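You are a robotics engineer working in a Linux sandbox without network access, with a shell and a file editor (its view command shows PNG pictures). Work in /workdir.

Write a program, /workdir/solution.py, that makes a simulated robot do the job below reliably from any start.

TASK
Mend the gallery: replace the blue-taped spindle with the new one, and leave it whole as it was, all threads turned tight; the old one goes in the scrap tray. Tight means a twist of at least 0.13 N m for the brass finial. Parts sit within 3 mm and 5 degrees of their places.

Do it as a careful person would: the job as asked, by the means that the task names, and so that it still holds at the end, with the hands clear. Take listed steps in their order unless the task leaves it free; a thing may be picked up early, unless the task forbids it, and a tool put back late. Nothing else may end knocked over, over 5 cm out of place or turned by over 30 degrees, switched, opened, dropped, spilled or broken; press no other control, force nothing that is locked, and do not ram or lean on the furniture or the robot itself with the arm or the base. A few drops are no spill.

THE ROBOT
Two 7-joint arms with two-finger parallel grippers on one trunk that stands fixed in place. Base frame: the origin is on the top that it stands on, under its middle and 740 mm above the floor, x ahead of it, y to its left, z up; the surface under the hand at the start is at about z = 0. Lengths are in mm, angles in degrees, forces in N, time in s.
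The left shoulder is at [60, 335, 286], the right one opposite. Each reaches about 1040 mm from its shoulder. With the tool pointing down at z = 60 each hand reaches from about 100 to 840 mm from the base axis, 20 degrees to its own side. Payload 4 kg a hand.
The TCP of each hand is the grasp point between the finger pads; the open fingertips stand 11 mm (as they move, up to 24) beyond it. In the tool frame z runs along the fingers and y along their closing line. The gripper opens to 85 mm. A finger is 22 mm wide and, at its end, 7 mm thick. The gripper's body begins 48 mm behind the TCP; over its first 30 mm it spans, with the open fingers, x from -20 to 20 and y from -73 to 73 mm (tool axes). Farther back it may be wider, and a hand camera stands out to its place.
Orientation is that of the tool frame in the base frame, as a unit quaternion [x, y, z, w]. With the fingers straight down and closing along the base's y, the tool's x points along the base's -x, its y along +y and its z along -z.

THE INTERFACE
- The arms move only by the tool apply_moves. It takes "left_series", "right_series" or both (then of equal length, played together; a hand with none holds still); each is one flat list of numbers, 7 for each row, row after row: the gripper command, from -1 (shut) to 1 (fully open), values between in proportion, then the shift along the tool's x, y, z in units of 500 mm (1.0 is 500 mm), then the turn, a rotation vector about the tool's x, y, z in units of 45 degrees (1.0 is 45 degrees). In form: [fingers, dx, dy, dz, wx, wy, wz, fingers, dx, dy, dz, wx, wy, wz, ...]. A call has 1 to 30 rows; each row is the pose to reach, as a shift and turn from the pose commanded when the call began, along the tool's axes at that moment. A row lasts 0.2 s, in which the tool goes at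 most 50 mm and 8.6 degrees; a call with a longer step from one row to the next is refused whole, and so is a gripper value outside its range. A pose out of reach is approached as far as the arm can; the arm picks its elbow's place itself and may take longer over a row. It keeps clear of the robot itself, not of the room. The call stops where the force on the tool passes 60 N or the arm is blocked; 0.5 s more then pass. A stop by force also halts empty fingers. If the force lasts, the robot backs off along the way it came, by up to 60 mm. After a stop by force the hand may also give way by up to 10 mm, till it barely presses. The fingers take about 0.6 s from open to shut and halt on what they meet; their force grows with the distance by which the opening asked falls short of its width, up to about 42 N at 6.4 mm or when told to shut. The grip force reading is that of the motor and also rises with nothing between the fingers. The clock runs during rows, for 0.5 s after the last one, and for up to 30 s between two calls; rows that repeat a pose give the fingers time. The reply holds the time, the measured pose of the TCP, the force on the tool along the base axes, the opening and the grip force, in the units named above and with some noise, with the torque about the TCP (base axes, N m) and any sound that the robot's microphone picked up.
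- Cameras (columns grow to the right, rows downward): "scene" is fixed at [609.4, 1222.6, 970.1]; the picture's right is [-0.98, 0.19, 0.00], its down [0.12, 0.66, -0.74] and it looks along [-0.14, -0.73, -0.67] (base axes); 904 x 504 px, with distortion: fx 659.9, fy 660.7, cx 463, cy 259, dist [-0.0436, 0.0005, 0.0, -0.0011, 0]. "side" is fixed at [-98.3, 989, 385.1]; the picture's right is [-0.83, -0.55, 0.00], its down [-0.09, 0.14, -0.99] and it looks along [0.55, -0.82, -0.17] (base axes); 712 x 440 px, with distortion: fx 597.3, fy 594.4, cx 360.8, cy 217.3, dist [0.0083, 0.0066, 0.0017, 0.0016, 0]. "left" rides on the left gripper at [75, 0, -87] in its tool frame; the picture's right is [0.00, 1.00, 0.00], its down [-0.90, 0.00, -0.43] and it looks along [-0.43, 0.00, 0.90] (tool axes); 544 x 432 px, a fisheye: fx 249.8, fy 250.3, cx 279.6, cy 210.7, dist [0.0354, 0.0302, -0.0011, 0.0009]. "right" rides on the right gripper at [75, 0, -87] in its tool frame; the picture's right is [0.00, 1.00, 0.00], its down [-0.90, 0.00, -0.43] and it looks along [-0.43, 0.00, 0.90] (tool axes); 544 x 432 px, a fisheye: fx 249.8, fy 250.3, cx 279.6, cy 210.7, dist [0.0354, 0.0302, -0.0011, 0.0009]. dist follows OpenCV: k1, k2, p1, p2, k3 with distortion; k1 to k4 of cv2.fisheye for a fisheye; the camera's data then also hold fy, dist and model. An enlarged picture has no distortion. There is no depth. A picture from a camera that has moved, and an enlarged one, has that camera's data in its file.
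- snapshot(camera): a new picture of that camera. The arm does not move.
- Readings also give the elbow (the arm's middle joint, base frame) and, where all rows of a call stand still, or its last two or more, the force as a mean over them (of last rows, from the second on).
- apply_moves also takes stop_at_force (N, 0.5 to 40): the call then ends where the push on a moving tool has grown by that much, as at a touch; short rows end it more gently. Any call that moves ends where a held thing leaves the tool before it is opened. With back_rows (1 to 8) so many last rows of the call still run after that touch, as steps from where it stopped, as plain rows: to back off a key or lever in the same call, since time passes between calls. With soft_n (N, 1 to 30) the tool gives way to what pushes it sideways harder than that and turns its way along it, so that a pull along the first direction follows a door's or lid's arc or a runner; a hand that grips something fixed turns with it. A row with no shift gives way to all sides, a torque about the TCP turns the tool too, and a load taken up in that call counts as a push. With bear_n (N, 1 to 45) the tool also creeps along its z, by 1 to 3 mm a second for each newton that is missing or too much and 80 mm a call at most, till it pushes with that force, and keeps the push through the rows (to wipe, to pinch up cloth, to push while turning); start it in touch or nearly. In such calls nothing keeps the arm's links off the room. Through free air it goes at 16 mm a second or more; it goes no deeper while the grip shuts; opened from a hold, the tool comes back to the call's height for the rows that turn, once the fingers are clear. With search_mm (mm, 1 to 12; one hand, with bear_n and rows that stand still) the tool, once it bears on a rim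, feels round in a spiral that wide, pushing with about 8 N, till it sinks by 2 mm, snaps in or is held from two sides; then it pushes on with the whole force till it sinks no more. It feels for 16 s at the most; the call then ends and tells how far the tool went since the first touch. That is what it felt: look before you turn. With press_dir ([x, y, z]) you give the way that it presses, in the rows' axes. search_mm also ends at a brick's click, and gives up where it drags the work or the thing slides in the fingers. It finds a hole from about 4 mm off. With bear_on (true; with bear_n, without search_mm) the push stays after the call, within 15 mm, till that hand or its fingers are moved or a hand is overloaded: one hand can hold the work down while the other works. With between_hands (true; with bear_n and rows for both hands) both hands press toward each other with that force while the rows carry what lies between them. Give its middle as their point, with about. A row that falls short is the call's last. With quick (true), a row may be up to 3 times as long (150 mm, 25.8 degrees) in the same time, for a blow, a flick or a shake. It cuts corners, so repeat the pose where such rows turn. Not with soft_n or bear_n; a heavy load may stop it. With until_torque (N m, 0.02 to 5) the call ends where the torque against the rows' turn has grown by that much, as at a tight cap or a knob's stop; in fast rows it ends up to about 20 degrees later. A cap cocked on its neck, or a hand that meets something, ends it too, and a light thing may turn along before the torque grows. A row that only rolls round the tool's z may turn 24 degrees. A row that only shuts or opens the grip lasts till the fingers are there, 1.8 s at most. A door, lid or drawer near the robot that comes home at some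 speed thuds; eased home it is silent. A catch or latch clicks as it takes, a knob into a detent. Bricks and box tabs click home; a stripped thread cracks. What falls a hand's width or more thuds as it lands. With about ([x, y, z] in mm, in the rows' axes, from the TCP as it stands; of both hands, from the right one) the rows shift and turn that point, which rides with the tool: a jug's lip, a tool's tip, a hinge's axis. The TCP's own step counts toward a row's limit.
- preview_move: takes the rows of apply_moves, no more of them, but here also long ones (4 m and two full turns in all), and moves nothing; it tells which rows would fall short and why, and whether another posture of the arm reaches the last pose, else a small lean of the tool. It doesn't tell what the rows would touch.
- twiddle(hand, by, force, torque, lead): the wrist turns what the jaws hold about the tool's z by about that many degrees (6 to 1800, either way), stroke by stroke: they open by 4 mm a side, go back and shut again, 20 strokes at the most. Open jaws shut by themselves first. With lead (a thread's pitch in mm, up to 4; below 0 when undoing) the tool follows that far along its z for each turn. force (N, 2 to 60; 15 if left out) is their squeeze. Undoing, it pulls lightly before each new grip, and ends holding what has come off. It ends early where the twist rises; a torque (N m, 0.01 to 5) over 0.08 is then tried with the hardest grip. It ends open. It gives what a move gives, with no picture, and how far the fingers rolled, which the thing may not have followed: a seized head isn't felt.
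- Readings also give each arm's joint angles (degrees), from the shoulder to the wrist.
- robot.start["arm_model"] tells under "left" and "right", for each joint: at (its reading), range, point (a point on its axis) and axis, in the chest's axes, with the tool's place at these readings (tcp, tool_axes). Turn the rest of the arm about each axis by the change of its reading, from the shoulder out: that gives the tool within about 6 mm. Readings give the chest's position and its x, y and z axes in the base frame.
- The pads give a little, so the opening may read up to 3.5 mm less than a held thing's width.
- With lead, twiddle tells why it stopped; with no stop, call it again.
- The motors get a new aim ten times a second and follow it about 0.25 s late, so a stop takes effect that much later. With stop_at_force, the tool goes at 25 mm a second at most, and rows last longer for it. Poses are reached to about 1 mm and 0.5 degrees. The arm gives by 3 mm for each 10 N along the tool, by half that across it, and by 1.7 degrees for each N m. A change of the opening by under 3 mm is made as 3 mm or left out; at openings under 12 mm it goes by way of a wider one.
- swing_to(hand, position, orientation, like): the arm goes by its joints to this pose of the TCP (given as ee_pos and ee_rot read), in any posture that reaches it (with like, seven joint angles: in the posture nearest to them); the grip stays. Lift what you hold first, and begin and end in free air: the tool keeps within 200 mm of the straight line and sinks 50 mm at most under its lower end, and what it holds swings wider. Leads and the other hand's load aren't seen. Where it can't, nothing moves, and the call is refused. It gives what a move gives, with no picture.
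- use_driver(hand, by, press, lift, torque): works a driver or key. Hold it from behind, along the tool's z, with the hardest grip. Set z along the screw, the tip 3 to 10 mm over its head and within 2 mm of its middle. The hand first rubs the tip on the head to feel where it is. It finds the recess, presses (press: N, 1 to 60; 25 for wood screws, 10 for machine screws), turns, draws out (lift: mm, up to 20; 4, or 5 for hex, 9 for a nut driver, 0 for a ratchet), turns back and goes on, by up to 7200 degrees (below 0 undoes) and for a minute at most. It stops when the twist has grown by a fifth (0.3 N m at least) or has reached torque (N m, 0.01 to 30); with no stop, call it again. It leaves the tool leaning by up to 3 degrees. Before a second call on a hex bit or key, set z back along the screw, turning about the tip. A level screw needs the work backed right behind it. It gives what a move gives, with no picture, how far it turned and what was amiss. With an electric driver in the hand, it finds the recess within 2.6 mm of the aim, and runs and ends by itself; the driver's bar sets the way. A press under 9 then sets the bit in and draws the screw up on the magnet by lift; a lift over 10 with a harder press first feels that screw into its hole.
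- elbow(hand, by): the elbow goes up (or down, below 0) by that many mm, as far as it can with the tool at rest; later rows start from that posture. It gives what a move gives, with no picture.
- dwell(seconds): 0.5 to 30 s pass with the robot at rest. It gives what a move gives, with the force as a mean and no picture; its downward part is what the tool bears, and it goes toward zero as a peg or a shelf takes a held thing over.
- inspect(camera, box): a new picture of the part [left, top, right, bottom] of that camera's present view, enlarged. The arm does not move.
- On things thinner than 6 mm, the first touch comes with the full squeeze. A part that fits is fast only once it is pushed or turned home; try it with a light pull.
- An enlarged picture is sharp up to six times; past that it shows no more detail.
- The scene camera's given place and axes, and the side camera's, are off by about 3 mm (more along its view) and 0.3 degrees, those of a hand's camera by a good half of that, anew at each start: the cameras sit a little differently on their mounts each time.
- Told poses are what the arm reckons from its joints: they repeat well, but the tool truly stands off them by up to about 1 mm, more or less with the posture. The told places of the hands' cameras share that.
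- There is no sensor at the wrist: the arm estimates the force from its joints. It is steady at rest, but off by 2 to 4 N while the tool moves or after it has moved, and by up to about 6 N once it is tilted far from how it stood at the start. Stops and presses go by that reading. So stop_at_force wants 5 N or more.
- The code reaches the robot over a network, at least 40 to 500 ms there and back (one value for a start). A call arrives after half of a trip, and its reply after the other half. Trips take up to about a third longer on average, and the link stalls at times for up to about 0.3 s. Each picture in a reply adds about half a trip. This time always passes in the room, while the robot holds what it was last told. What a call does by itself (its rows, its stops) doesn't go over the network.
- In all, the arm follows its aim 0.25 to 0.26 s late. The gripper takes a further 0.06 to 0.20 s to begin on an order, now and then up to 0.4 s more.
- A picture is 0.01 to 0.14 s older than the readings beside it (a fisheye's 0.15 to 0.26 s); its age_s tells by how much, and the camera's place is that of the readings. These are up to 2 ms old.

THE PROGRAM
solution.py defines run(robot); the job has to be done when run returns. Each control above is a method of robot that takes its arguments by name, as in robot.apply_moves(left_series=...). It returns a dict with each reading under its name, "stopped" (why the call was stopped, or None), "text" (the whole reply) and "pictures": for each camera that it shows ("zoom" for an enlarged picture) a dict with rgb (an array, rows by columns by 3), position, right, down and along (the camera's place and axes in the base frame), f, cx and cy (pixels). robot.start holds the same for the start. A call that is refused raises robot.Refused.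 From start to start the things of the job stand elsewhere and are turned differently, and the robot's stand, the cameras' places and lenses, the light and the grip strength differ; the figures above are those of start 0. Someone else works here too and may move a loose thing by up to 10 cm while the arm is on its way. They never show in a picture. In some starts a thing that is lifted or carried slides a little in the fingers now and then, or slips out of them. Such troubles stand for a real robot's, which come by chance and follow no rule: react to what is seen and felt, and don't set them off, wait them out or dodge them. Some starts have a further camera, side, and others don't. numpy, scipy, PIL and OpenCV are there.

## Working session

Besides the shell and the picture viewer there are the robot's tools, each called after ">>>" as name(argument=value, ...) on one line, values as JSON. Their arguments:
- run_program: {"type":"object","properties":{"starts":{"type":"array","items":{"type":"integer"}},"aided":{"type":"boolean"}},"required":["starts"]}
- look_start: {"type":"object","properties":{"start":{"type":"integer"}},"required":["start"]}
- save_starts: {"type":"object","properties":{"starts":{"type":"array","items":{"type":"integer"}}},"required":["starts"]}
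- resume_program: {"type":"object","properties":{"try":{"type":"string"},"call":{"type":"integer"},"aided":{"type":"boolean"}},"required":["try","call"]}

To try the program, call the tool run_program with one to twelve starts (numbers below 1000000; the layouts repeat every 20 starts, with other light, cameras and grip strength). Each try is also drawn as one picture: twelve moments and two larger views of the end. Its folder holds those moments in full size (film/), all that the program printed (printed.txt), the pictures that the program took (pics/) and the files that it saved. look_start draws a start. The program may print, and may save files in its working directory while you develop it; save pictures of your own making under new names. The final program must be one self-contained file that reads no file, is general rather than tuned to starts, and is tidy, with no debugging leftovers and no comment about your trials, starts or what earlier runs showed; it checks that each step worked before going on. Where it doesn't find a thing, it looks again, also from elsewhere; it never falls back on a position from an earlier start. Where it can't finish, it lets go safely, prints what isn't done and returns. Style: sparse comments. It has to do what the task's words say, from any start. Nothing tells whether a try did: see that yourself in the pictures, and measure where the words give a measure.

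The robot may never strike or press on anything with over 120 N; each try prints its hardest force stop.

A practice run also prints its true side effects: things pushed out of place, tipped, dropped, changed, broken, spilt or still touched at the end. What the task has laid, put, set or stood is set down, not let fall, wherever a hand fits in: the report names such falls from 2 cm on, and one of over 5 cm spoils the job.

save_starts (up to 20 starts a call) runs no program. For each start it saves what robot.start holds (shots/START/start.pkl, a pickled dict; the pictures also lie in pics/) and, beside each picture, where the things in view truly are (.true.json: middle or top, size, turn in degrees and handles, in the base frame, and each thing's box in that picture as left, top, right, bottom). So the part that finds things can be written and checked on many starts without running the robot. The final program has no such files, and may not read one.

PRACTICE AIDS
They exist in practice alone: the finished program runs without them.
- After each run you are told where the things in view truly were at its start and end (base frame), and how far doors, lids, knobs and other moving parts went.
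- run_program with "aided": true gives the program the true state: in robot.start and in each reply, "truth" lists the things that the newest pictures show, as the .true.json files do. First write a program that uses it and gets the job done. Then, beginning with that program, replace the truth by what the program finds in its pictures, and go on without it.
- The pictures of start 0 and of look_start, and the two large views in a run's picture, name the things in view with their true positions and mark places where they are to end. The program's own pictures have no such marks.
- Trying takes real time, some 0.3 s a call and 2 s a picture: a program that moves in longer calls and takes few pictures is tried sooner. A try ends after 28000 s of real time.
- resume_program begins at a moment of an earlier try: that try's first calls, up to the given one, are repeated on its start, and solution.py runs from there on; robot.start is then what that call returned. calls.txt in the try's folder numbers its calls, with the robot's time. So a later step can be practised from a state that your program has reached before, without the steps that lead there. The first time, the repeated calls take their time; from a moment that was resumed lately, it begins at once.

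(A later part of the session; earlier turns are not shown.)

View /workdir/pics/m.png

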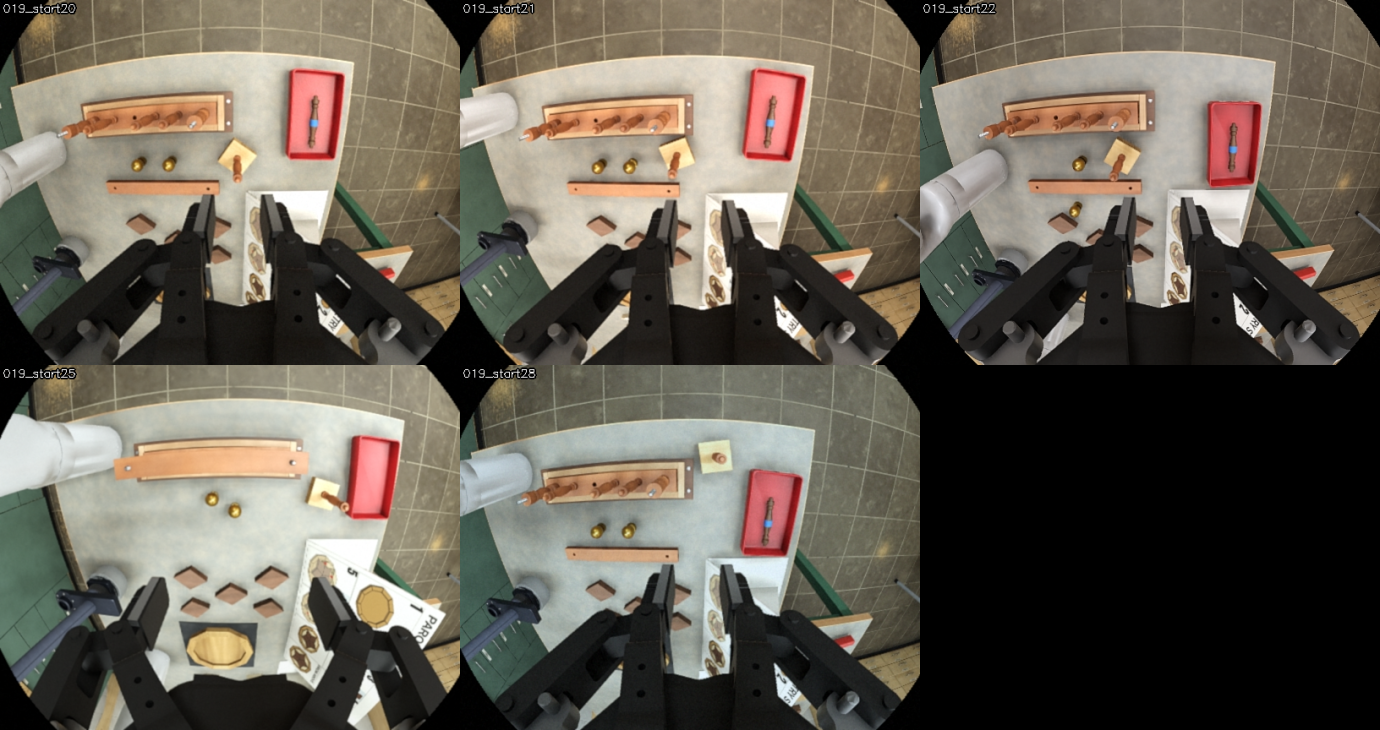

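```bash
cd /workdir && cat mk.sh && cat src/a_geom.py src/b_shapes.py
```

```text
cd /workdir; cat src/[a-e]_*.py > clean.py; cat clean.py src/z_debug.py > solution.py; python3 -c "import ast;ast.parse(open('solution.py').read())"; wc -l clean.py
"""Replace the blue-taped spindle of the gallery, with the left arm and its camera."""
import math
from collections import namedtuple

import cv2
import numpy as np
from scipy.optimize import least_squares
from scipy.spatial.transform import Rotation

X, Y, UP = np.eye(3)
Pose = namedtuple('Pose', 'p R')


class Trouble(Exception):
    """A step did not work."""


def vec(*values):
    return np.array(values, float)


def unit(v):
    return v / (np.linalg.norm(v, axis=-1, keepdims=True) + 1e-12)


def spin(rotvec):
    return Rotation.from_rotvec(rotvec, degrees=True).as_matrix()


def rotvec(R):
    return Rotation.from_matrix(R).as_rotvec(degrees=True)


def azimuth(v):
    return math.degrees(math.atan2(v[1], v[0]))


def at_height(p, z):
    return vec(p[0], p[1], z)


def upright(p, yaw=0.0):
    return Pose(np.array(p, float), spin(UP * yaw))


def compose(a, b):
    return Pose(a.p + a.R @ b.p, a.R @ b.R)


def inverse(a):
    return Pose(-a.R.T @ a.p, a.R.T)


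def down(yaw, lean=0.0):
    """Tool pointing down, its camera toward `yaw`, its body leaning that way by `lean`."""
    return spin(UP * yaw) @ np.diag([1.0, -1.0, -1.0]) @ spin(-Y * lean)


def heading(R):
    q = Rotation.from_matrix(R @ down(0).T).as_quat()
    return (math.degrees(2 * math.atan2(q[2], q[3])) + 175) % 360 - 175


# ---------------------------------------------------------------- shapes

class Lathe:
    """A turned part, given by (z, radius) corners from foot to top."""

    def __init__(self, *corners):
        self.corners = np.array(corners, float)
        self.length = self.corners[-1, 0]
        line = np.vstack([[self.corners[0, 0], 0], self.corners, [self.length, 0]])
        rows, before = [], None
        for a, b in zip(line, line[1:]):
            slope = math.atan2(a[1] - b[1], b[0] - a[0])
            if before is not None:
                rows += [(*a, s) for s in np.linspace(before, slope, 6)]
            rows += [(*c, slope) for c in np.linspace(a, b, 2 + int(np.linalg.norm(b - a)))]
            before = slope
        z, r, slope = np.array(rows).T[:, :, None]
        around = np.linspace(0, 2 * np.pi, 73)[None]
        cos, sin, one = np.cos(around), np.sin(around), np.ones_like(around)
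        self.skin = np.stack([r * cos, r * sin, z * one], -1)
        self.normals = np.stack([np.cos(slope) * cos, np.cos(slope) * sin, np.sin(slope) * one], -1)

    def contains(self, points):
        radius = np.interp(points[..., 2], *self.corners.T, left=0, right=0)
        return np.hypot(points[..., 0], points[..., 1]) < radius

    def outline(self, eye):
        """Points of the silhouette seen from `eye`, and its tangents there."""
        facing = np.sum((eye - self.skin) * self.normals, -1)
        both = np.concatenate([self.skin, self.normals], -1)
        found = []
        for f, g in ((facing, both), (facing.T, both.swapaxes(0, 1))):
            flips = f[:-1] * f[1:] < 0
            share = (f[:-1][flips] / (f[:-1][flips] - f[1:][flips]))[:, None]
            found.append(g[:-1][flips] * (1 - share) + g[1:][flips] * share)
        points, normals = np.hsplit(np.vstack(found), 2)
        keep = np.unique(np.round(points / 0.8), axis=0, return_index=True)[1]
        points, normals, rays = points[keep], unit(normals[keep]), unit(points[keep] - eye)
        along = np.arange(-self.length, self.length, 0.7)[:, None, None]
        free = ~self.contains(points + 0.4 * normals + along * rays).any(0)
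        return points[free], np.cross(normals, rays)[free]


class Edges:
    """Fixed edges: points with their tangents."""

    def __init__(self, points, tangents):
        self.points, self.tangents = points, tangents

    def outline(self, eye):
        return self.points, self.tangents


class Group:
    def __init__(self, *members):
        self.members = members

    def outline(self, eye):
        return [np.vstack(part) for part in zip(*[member.outline(eye) for member in self.members])]


def circle(centre, radius):
    angles = np.linspace(0, 2 * np.pi, 40, endpoint=False)
    out = np.outer(np.cos(angles), X) + np.outer(np.sin(angles), Y)
    return Edges(np.add(centre, radius * out), np.cross(UP, out))


def line(a, b):
    points = np.linspace(a, b, int(math.dist(a, b) / 2))[1:-1]
    return Edges(points, 0 * points + unit(np.subtract(b, a)))


def rectangle(length, width, z):
    corners = [(x * length / 2, y * width / 2, z) for x, y in ((1, 1), (-1, 1), (-1, -1), (1, -1), (1, 1))]
    return Group(*map(line, corners, corners[1:]))


POST_X = 112.0
SLOTS = (-66.0, -22.0, 22.0, 66.0)
BASE_TOP, POST_TOP, RAIL_TOP, STUD_TOP = 31.0, 121.0, 135.0, 144.0
TENON, SPINDLE_FOOT, BLOCK_FOOT = 8.0, 23.0, 14.0
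BALL = 26.0 * UP
THREAD_TURNS, PITCH = 6, 1.0

FINIAL = Lathe((0, 11), (11, 11), (11.01, 6), (14, 6), (18, 11.5), (22, 13), (30, 13), (36, 9.7), (40, 2.8))
SPINDLE = Lathe((0, 3), (1, 4), (8, 4), (8.01, 7.5), (15, 7.5), (17, 5), (20.3, 6.8), (21.7, 6.8), (25, 4.9),
                (33.5, 5.9), (43.5, 7.9), (61.5, 7.9), (72, 5.9), (80.2, 4.9), (83.5, 6.8), (85, 6.8),
                (88.2, 5), (90.3, 7.5), (98, 7.5), (98.01, 4), (105, 4), (106, 3))
POST = Group(Lathe((0, 2.9), (22, 2.9), (23, 2)), circle((0, 0, 0), 11))
STUD_END = Group(Lathe((14, 2.9), (22, 2.9), (23, 2)), circle((0, 0, 23), 2))
RAIL_HOLE = circle((POST_X, 0, 14), 3.5)
RAIL = Group(rectangle(270, 30, 14), RAIL_HOLE, circle((-POST_X, 0, 14), 3.5))
RAIL_FRONT = Group(RAIL_HOLE, *[line((28, y, 14), (135, y, 14)) for y in (-15, 15)])
SOCKET = circle((0, 0, 0), 4.4)
TRAY = rectangle(170, 100, 35)
```

```bash
cd /workdir && cat src/c_vision.py
```

```text
# ---------------------------------------------------------------- vision

class View:
    """A picture of the hand's camera; `mount` corrects the camera's told place and axes."""

    def __init__(self, picture, mount):
        self.lens = picture
        self.rgb = cv2.GaussianBlur(picture['rgb'].astype(np.float32), (0, 0), 0.8)
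        axes = np.column_stack([picture[k] for k in ('right', 'down', 'along')])
        self.told = Pose(np.array(picture['position'], float), Rotation.from_matrix(axes).as_matrix())
        self.remount(mount)

    def remount(self, mount):
        self.eye, self.axes = compose(self.told, Pose(mount[:3], spin(mount[3:])))
        return self

    def project(self, points):
        lens = self.lens
        x, y, z = np.moveaxis((points - self.eye) @ self.axes, -1, 0)
        if lens.get('model') == 'fisheye':
            r = np.hypot(x, y) + 1e-9
            angle = np.arctan2(r, z)
            scale = angle * np.polyval([*lens['dist'][::-1], 1], angle ** 2) / r
        else:
            scale = 1 / np.maximum(z, 1e-3)
        return np.stack([lens['cx'] + lens['f'] * x * scale,
                         lens['cy'] + lens.get('fy', lens['f']) * y * scale], -1)

    def inside(self, pixels, margin=3):
        size = np.array(self.rgb.shape[1::-1])
        return ((pixels > margin) & (pixels < size - 1 - margin)).all(-1)

    def sample(self, pixels, image=None):
        image = self.rgb if image is None else image
        flat = pixels.reshape(-1, 2).astype(np.float32)
        rows = np.resize(flat, (len(flat) // 1024 + 1, 1024, 2))
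        values = cv2.remap(image, rows, None, cv2.INTER_LINEAR, borderMode=cv2.BORDER_REPLICATE)
        return values.reshape(-1, *image.shape[2:])[:len(flat)].reshape(*pixels.shape[:-1], *image.shape[2:])

    def pixel_size(self, point):
        return np.linalg.norm(point - self.eye) / self.lens['f']

    def outline(self, shape, pose):
        """The shape's edge points in its own frame, their pixels and their normals in the picture."""
        local, tangents = shape.outline(pose.R.T @ (self.eye - pose.p))
        points = pose.p + local @ pose.R.T
        pixels = self.project(points)
        across = unit((self.project(points + 0.1 * tangents @ pose.R.T) - pixels)[:, ::-1] * [1, -1])
        seen = np.flatnonzero(self.inside(pixels))
        cell = max(2.0, 0.8 / self.pixel_size(pose.p))
        keep = seen[np.unique(np.round(pixels[seen] / cell), axis=0, return_index=True)[1]]
        return local[keep], pixels[keep], across[keep]

    def contrast(self, pixels, across):
        step = self.sample(pixels + 1.2 * across) - self.sample(pixels - 1.2 * across)
        return np.linalg.norm(step, axis=-1)

    def edges(self, pixels, across, reach):
        """Offset and strength of the plainest edge within `reach` pixels of each point."""
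        offsets = np.arange(-math.ceil(2 * reach) - 1, math.ceil(2 * reach) + 2) / 2
        lines = pixels[:, None] + offsets[:, None] * across[:, None]
        side = across[:, None, ::-1] * [1, -1]
        strength = sum(self.contrast(lines + k * side, across[:, None]) for k in (-1.5, 0, 1.5)) / 3
        a, b, c = strength[:, :-2], strength[:, 1:-1], strength[:, 2:]
        peaks = np.where((b >= a) & (b > c), b, 0)
        best = np.argmax(peaks * np.exp(-0.5 * (offsets[1:-1] / reach) ** 2), 1)
        pick = np.arange(len(best)), best
        fine = (a - c)[pick] / np.minimum((a - 2 * b + c)[pick], -1e-6) / 4
        return offsets[1:-1][best] + np.clip(fine, -0.25, 0.25), peaks[pick]


def sweep(views, shape, pose, reach):
    """The level shift within `reach` mm at which the outline lies best on edges."""
    step = max(reach / 24, 0.8 * min(v.pixel_size(pose.p) for v in views))
    run = np.arange(-math.ceil(reach / step), math.ceil(reach / step) + 1) * step
    shifts = np.stack(np.meshgrid(run, run, 0), -1).reshape(-1, 3)
    score = np.zeros(len(shifts))
    for view in views:
        local, _, across = view.outline(shape, pose)
        if len(local):
            pixels = view.project(pose.p + local @ pose.R.T + shifts[:, None])
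            wide = across * max(1.0, 0.6 * step / view.pixel_size(pose.p))
            score += np.tanh(view.contrast(pixels, wide) / 40).sum(1)
    return Pose(pose.p + shifts[np.argmax(score)], pose.R)


def fit(views, shape, pose, give, reach=1.5, prior=None):
    """Fit a shape to the edges in the views.

    `give` says how far it may be from the prior, along and about its own axes (mm, degrees).
    Returns the pose and the share of the outline that lies on an edge.
    """
    give = np.array(give, float)
    free = give > 0
    prior = prior or pose
    start = compose(inverse(prior), pose)
    state = np.concatenate([start.p, rotvec(start.R)])

    def posed(values):
        state[free] = values
        return compose(prior, Pose(state[:3].copy(), spin(state[3:])))

    def misfit(values):
        p, R = posed(values)
        parts = [values / give[free]]
        for view, local, found, across, weight in matches:
            off = np.sum((view.project(p + local @ R.T) - found) * across, -1)
            parts.append(weight * np.arcsinh(off * view.pixel_size(p) / 0.12))
        return np.concatenate(parts)

    for width in (reach, reach / 2, 0.5, 0.4):
        matches, hits = [], []
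        for view in views:
            local, pixels, across = view.outline(shape, pose)
            if len(local):
                size = view.pixel_size(pose.p)
                offset, strength = view.edges(pixels, across, max(2.0, width / size))
                weight = 0.5 * np.clip((strength - 6) / 20, 0, 1)
                matches.append((view, local, pixels + offset[:, None] * across, across, weight))
                hits.append((strength > 10) & (np.abs(offset) < max(0.9, 0.3 / size)))
        if not matches:
            return pose, 0.0
        pose = posed(least_squares(misfit, state[free].copy(), max_nfev=15).x)
    return pose, float(np.concatenate(hits).mean())


def tints(rgb):
    """Redness (red over green) and yellowness (green over blue), as logarithms."""
    return -np.diff(np.log(rgb + 4), axis=-1)


def grey_of(view):
    found = tints(view.rgb)[(view.rgb.min(-1) > 70) & (view.rgb.max(-1) < 250)]
    grey = np.median(found, 0)
    for _ in range(4):
        grey = np.median(found[np.abs(found - grey).max(1) < 0.08], 0)
    return grey


def material(view, grey, name):
    red, yellow = np.moveaxis(tints(view.rgb) - grey, -1, 0)
    found = {'brass': (yellow > 0.4) & (yellow > red + 0.15) & (red > -0.1),
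             'spindle': (red > 0.28) & (yellow > 0.14) & (yellow < red + 0.15),
             'tape': (red + yellow < -0.5) & (yellow < -0.2),
             'tray': (red > 0.45) & (yellow < 0.1)}[name]
    return (found & (view.rgb.max(-1) > 45)).astype(np.float32)


class Plan:
    """A map of the bench on which pictures are laid out at a given height."""
    STEP = 2.0

    def __init__(self):
        xs, ys = np.arange(80, 860, self.STEP), np.arange(-100, 640, self.STEP)
        self.points = np.stack(np.meshgrid(xs, ys, 0.0, indexing='ij'), -1)[:, :, 0]

    def lay(self, view, image, z):
        pixels = view.project(self.points + z * UP)
        values = view.sample(pixels, image)
        values[~view.inside(pixels)] = 0
        return values

    def at(self, image, points):
        cells = np.round((points - self.points[0, 0])[..., :2] / self.STEP).astype(int)
        cells = np.clip(cells, 0, np.array(image.shape[:2]) - 1)
        return image[cells[..., 0], cells[..., 1]]

    def disc(self, radius):
        size = 2 * round(radius / self.STEP) + 1
        return cv2.getStructuringElement(cv2.MORPH_ELLIPSE, (size, size))

    def mean(self, image, radius):
        disc = self.disc(radius).astype(np.float32)
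        return cv2.filter2D(image, -1, disc / disc.sum())

    def peaks(self, score, least, apart=20):
        score = cv2.GaussianBlur(score, (0, 0), 1.0)
        tops = (score >= cv2.dilate(score, self.disc(apart))) & (score > least)
        return list(self.points[tops][np.argsort(-score[tops])])

    def blobs(self, mask, close):
        mask = cv2.morphologyEx((mask > 0.5).astype(np.uint8), cv2.MORPH_CLOSE, self.disc(close))
        count, labels = cv2.connectedComponents(mask)
        return sorted((self.points[labels == k] for k in range(1, count)), key=len, reverse=True)


PLAN = Plan()


def brass_balls(view, grey, z):
    brass = PLAN.lay(view, material(view, grey, 'brass'), z)
    return PLAN.peaks(1.5 * PLAN.mean(brass, 13) - 1.5 * PLAN.mean(brass, 26), 0.3)


def frame_between(near, far):
    return upright(at_height((near + far) / 2, 0), azimuth(far - near))


def gallery_in(view, grey):
    balls = []
    for spot in brass_balls(view, grey, RAIL_TOP + BALL[2])[:6]:
        guess = sweep([view], FINIAL, upright(at_height(spot, RAIL_TOP)), 10)
        pose, share = fit([view], FINIAL, guess, (5, 5, 0, 0, 0, 0))
        balls.append((pose.p, share))
    pairs = [(s + t, a, b) for a, s in balls for b, t in balls
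             if a[0] < b[0] and abs(np.linalg.norm(a - b) - 2 * POST_X) < 8 and min(s, t) > 0.45]
    return frame_between(*max(pairs, key=lambda pair: pair[0])[1:]) if pairs else None


def tray_in(view, grey):
    for points in PLAN.blobs(PLAN.lay(view, material(view, grey, 'tray'), 35), 4)[:2]:
        centre, size, angle = cv2.minAreaRect(points[:, :2].astype(np.float32))
        if 150 < max(size) < 195 and 85 < min(size) < 125:
            guess = upright(vec(*centre, 0), angle + 90 * (size[0] < size[1]))
            pose, share = fit([view], TRAY, sweep([view], TRAY, guess, 10), (5, 5, 0, 0, 0, 4), reach=4)
            if share > 0.4:
                return pose
    return None


def standing_spindles(views, grey, foot):
    """Places where a slim upright thing of the spindles' wood shows in all the views."""
    scores = []
    for view in views:
        wood = material(view, grey, 'spindle')
        column = np.mean([PLAN.lay(view, wood, foot + z) for z in range(12, 100, 12)], 0)
        scores.append(1.5 * PLAN.mean(column, 4) - 1.2 * PLAN.mean(column, 20))
    return PLAN.peaks(np.mean(scores, 0).astype(np.float32), 0.3)


def clearance_in(views, table):
    """For each place on the plan, the distance to the nearest spot not seen as bare bench."""
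    bare = np.zeros(PLAN.points.shape[:2], bool)
    for view in views:
        off = np.abs(tints(view.rgb) - tints(table)).max(-1)
        like = (off < 0.11) & (view.rgb.mean(-1) > 0.68 * table.mean())
        bare |= PLAN.lay(view, like.astype(np.float32), 0) > 0.5
    bare = cv2.medianBlur(bare.astype(np.uint8), 5)
    return cv2.distanceTransform(bare, cv2.DIST_L2, 5) * PLAN.STEP
```

```bash
cd /workdir && cat src/d_arm.py src/z_debug.py
```

```text
# ---------------------------------------------------------------- arm

class Lost(Trouble):
    """The held part is no longer between the fingers."""


class Arm:
    def __init__(self, robot, side):
        self.robot, self.side, self.reply = robot, side, robot.start
        self.aim, self.gap = self.pose, self.width
        self.load_width = None
        self.shoulder = np.add(robot.start['chest position'], robot.start['arm_model'][side]['point'][1])

    def reading(self, name):
        return np.array(self.reply[f'{self.side}_{name}'], float)

    @property
    def pose(self):
        return Pose(self.reading('ee_pos'), Rotation.from_quat(self.reading('ee_rot')).as_matrix())

    @property
    def width(self):
        return float(self.reading('width'))

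    def has_room(self, pose, margin=0.0):
        """Whether the elbow can fold far enough for this pose of the tool."""
        return np.linalg.norm(pose.p - 309.5 * pose.R[:, 2] - self.shoulder) > 246 + margin

    def play(self, steps, **options):
        """Run (gap, pose) rows. True if a touch that was asked for ended them."""
        for k in range(0, len(steps), 30):
            rows, start = [], self.aim
            for self.gap, self.aim in steps[k:k + 30]:
                shift, turn = compose(inverse(start), self.aim)
                rows += [min(self.gap / 42.5 - 1, 1), *(shift / 500), *(rotvec(turn) / 45)]
            self.reply = self.robot.apply_moves(**{f'{self.side}_series': list(map(float, rows))}, **options)
            stopped = self.reply['stopped']
            if stopped and "row's line" in stopped:
                way = unit(self.aim.p - start.p)
                self.aim = Pose(start.p + way * (way @ (self.pose.p - start.p)), self.aim.R)
            elif stopped:
                self.aim = self.pose
            if self.load_width and (self.width < self.load_width - 4 or 'left the' in (stopped or '')):
                self.load_width = None
                raise Lost('a part slipped out of the fingers')
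            if stopped and 'stop_at_force' not in options:
                raise Trouble(stopped)
            if stopped:
                return True
        return False

    def leg(self, a, b, gap, step):
        yaws = heading(a.R), heading(b.R)
        leans = [rotvec(down(yaw).T @ end.R) for end, yaw in zip((a, b), yaws)]
        swing = abs(yaws[1] - yaws[0]) + np.linalg.norm(leans[1] - leans[0])
        count = max(1, math.ceil(np.linalg.norm(b.p - a.p) / step), math.ceil(swing / 8.4))
        return [(gap, Pose(a.p + (b.p - a.p) * t,
                           down(yaws[0] + (yaws[1] - yaws[0]) * t) @ spin(leans[0] + (leans[1] - leans[0]) * t)))
                for t in np.arange(1, count + 1) / count]

    def go(self, *targets, gap=None, step=40, **options):
        """Move through poses or points."""
        steps, here = [], self.aim
        for target in targets:
            there = target if isinstance(target, Pose) else Pose(target, here.R)
            steps += self.leg(here, there, self.gap if gap is None else gap, step)
            here = there
        return self.play(steps + steps[-1:] * (not options), **options)

    def travel(self, pose, height, gap=None):
        """Go to a pose by way of at least that height."""
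        z = max(height, pose.p[2])
        way = [at_height(self.aim.p, z)] if self.aim.p[2] < z - 1 else []
        way.append(Pose(at_height(pose.p, z), pose.R))
        self.go(*way, *[pose] * bool(z > pose.p[2]), gap=gap)

    def settle(self, pose, marks=np.zeros((1, 3)), slack=0.45):
        """Go to a pose. The joints stick, so come at it anew until the tool's `marks` are over their places."""
        self.go(pose)
        for k in range(9):
            now = self.pose
            off = now.p - pose.p + marks @ (now.R - pose.R).T
            if np.linalg.norm(off[:, :2], axis=1).max() < slack + 0.03 * k:
                break
            self.aim = Pose(pose.p + 0.4 * (now.p - pose.p), spin(0.4 * rotvec(now.R @ pose.R.T)) @ pose.R)
            away = Pose(pose.p + 1.8 * vec(math.cos(2.4 * k), math.sin(2.4 * k), 1), spin(UP * (-1) ** k) @ pose.R)
            self.play([(self.gap, there) for there in (away, away, pose, pose)])

    def feel(self, shift, force=6):
        """Move slowly until something is touched."""
        return self.go(self.aim.p + shift, step=3, stop_at_force=force)

    def grip(self, gap):
        self.play([(gap, self.aim)])

    def take(self, width, name):
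        self.grip(0)
        if not width - 4 < self.width < width + 2:
            raise Trouble(f'the {name} is not between the fingers')
        self.load_width = self.width

    def release(self, gap):
        self.load_width = None
        self.grip(gap)

    def roll_rows(self, start, by, gap):
        count = math.ceil(abs(by) / 23.5)
        return [(gap, Pose(start.p, start.R @ spin(UP * by * k / count))) for k in range(1, count + 1)]

    def stroke(self, start, by, gap, free_gap, shift):
        """Open, roll back to `start`, grip, shift and roll by that many degrees (clockwise from above)."""
        back = heading(self.aim.R) - heading(start.R)
        rows = [(free_gap, self.aim)] + self.roll_rows(self.aim, back, free_gap)
        moved = Pose(start.p + shift, start.R)
        rows += [(free_gap, start), (gap, start), (gap, moved)] + self.roll_rows(moved, by, gap)
        self.play(rows)


# ======== debugging wrapper (not part of the final program)
import pickle, traceback, inspect as _ins
_LOG=open('dbg.txt','w'); _FITS=[]; _T=[0]; _N=[0]
def _say(*a): print(*a,file=_LOG,flush=True)
def _who():
    return '/'.join(f.function for f in _ins.stack()[2:8][::-1] if f.function not in('mend','run','_run','<module>','measure','go','play','_play','_fit','travel','attempt','<lambda>') and f.filename==_who.__code__.co_filename)
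_fit0=fit
def _fit(views,shape,pose,give,reach=1.5,prior=None):
    r=_fit0(views,shape,pose,give,reach,prior); w=_who(); pr=prior or pose
    name=[k for k,v in globals().items() if v is shape][0]
    _say('  FIT',len(_FITS),w,name,r[0].p.round(2),'d',(r[0].p-pr.p).round(2),'rot',rotvec(r[0].R@pr.R.T).round(2),'share %.2f'%r[1])
    _FITS.append(dict(who=w,shape=name,pics=[v.lens['_n'] for v in views],eyes=[(v.eye,v.axes) for v in views],pose=tuple(r[0]),guess=tuple(pose),prior=tuple(pr),give=give,share=r[1]))
    return r
fit=_fit
_play0=Arm.play
def _play(self,steps,**o):
    try: return _play0(self,steps,**o)
    finally:
        P=self.pose; r=self.reply
        _say('#%d'%_N[0],r.get('t'),_who(),P.p,'e',(P.p-self.aim.p).round(1),'yaw %.1f'%heading(P.R),np.degrees(P.R[:2,2]).round(1),'F',r[self.side+'_force'],'Mz',r[self.side+'_moment'][2],'w',self.width,r[self.side+'_grasp_force'],'j4',r[self.side+'_joint angles'][3],(r['stopped'] or '')[:150],*[l for l in r['text'].split('\n') if 'sound' in l or 'short' in l])
Arm.play=_play
class _Spy:
    def __init__(s,r): s._r=r; s.start=r.start; s.Refused=r.Refused; s.pics=[]
    def __getattr__(s,k):
        f=getattr(s._r,k)
        def g(**kw):
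            r=f(**kw); _N[0]+=1
            for p in (r.get('pictures') or {}).values():
                p['_n']=len(s.pics); s.pics.append(dict(p,rgb=cv2.imencode('.png',p['rgb'])[1],who=_who(),call=_N[0]))
                _say('#%d'%_N[0],'PIC',p['_n'],k,_who(),*[(t['name'][:9],t.get('centre'),t['yaw'],t.get('tilt')) for t in r.get('truth') or [] if any(n in t['name'] for n in('finial','spindle','rail','base'))])
            if k=='twiddle': _say('#%d'%_N[0],'TWIDDLE',kw,[l for l in r['text'].split('\n') if not l.startswith(('right_','chest','left_e','left_j'))])
            return r
        return g
_run=run
def run(robot):
    spy=_Spy(robot)
    try: _run(spy)
    except Exception as e:
        _say(traceback.format_exc()); print('EXC',repr(e)[:200],[f.name for f in traceback.extract_tb(e.__traceback__)][3:])
        if isinstance(e,Lost):
            J=_JOB[0]; J.load=None; J.arm.go(at_height(J.arm.aim.p,330))
            for x,y,yaw in ((40,-60,90),(40,-60,-90),(200,-40,0)): J.look_from(J.on_gallery(x,y,330).p,yaw,85)
    finally: pickle.dump(dict(pics=spy.pics,fits=_FITS),open('dbg.pkl','wb'))

_JOB=[]; _init0=Job.__init__
def _init(self,r): _JOB.append(self); _init0(self,r)
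Job.__init__=_init
```

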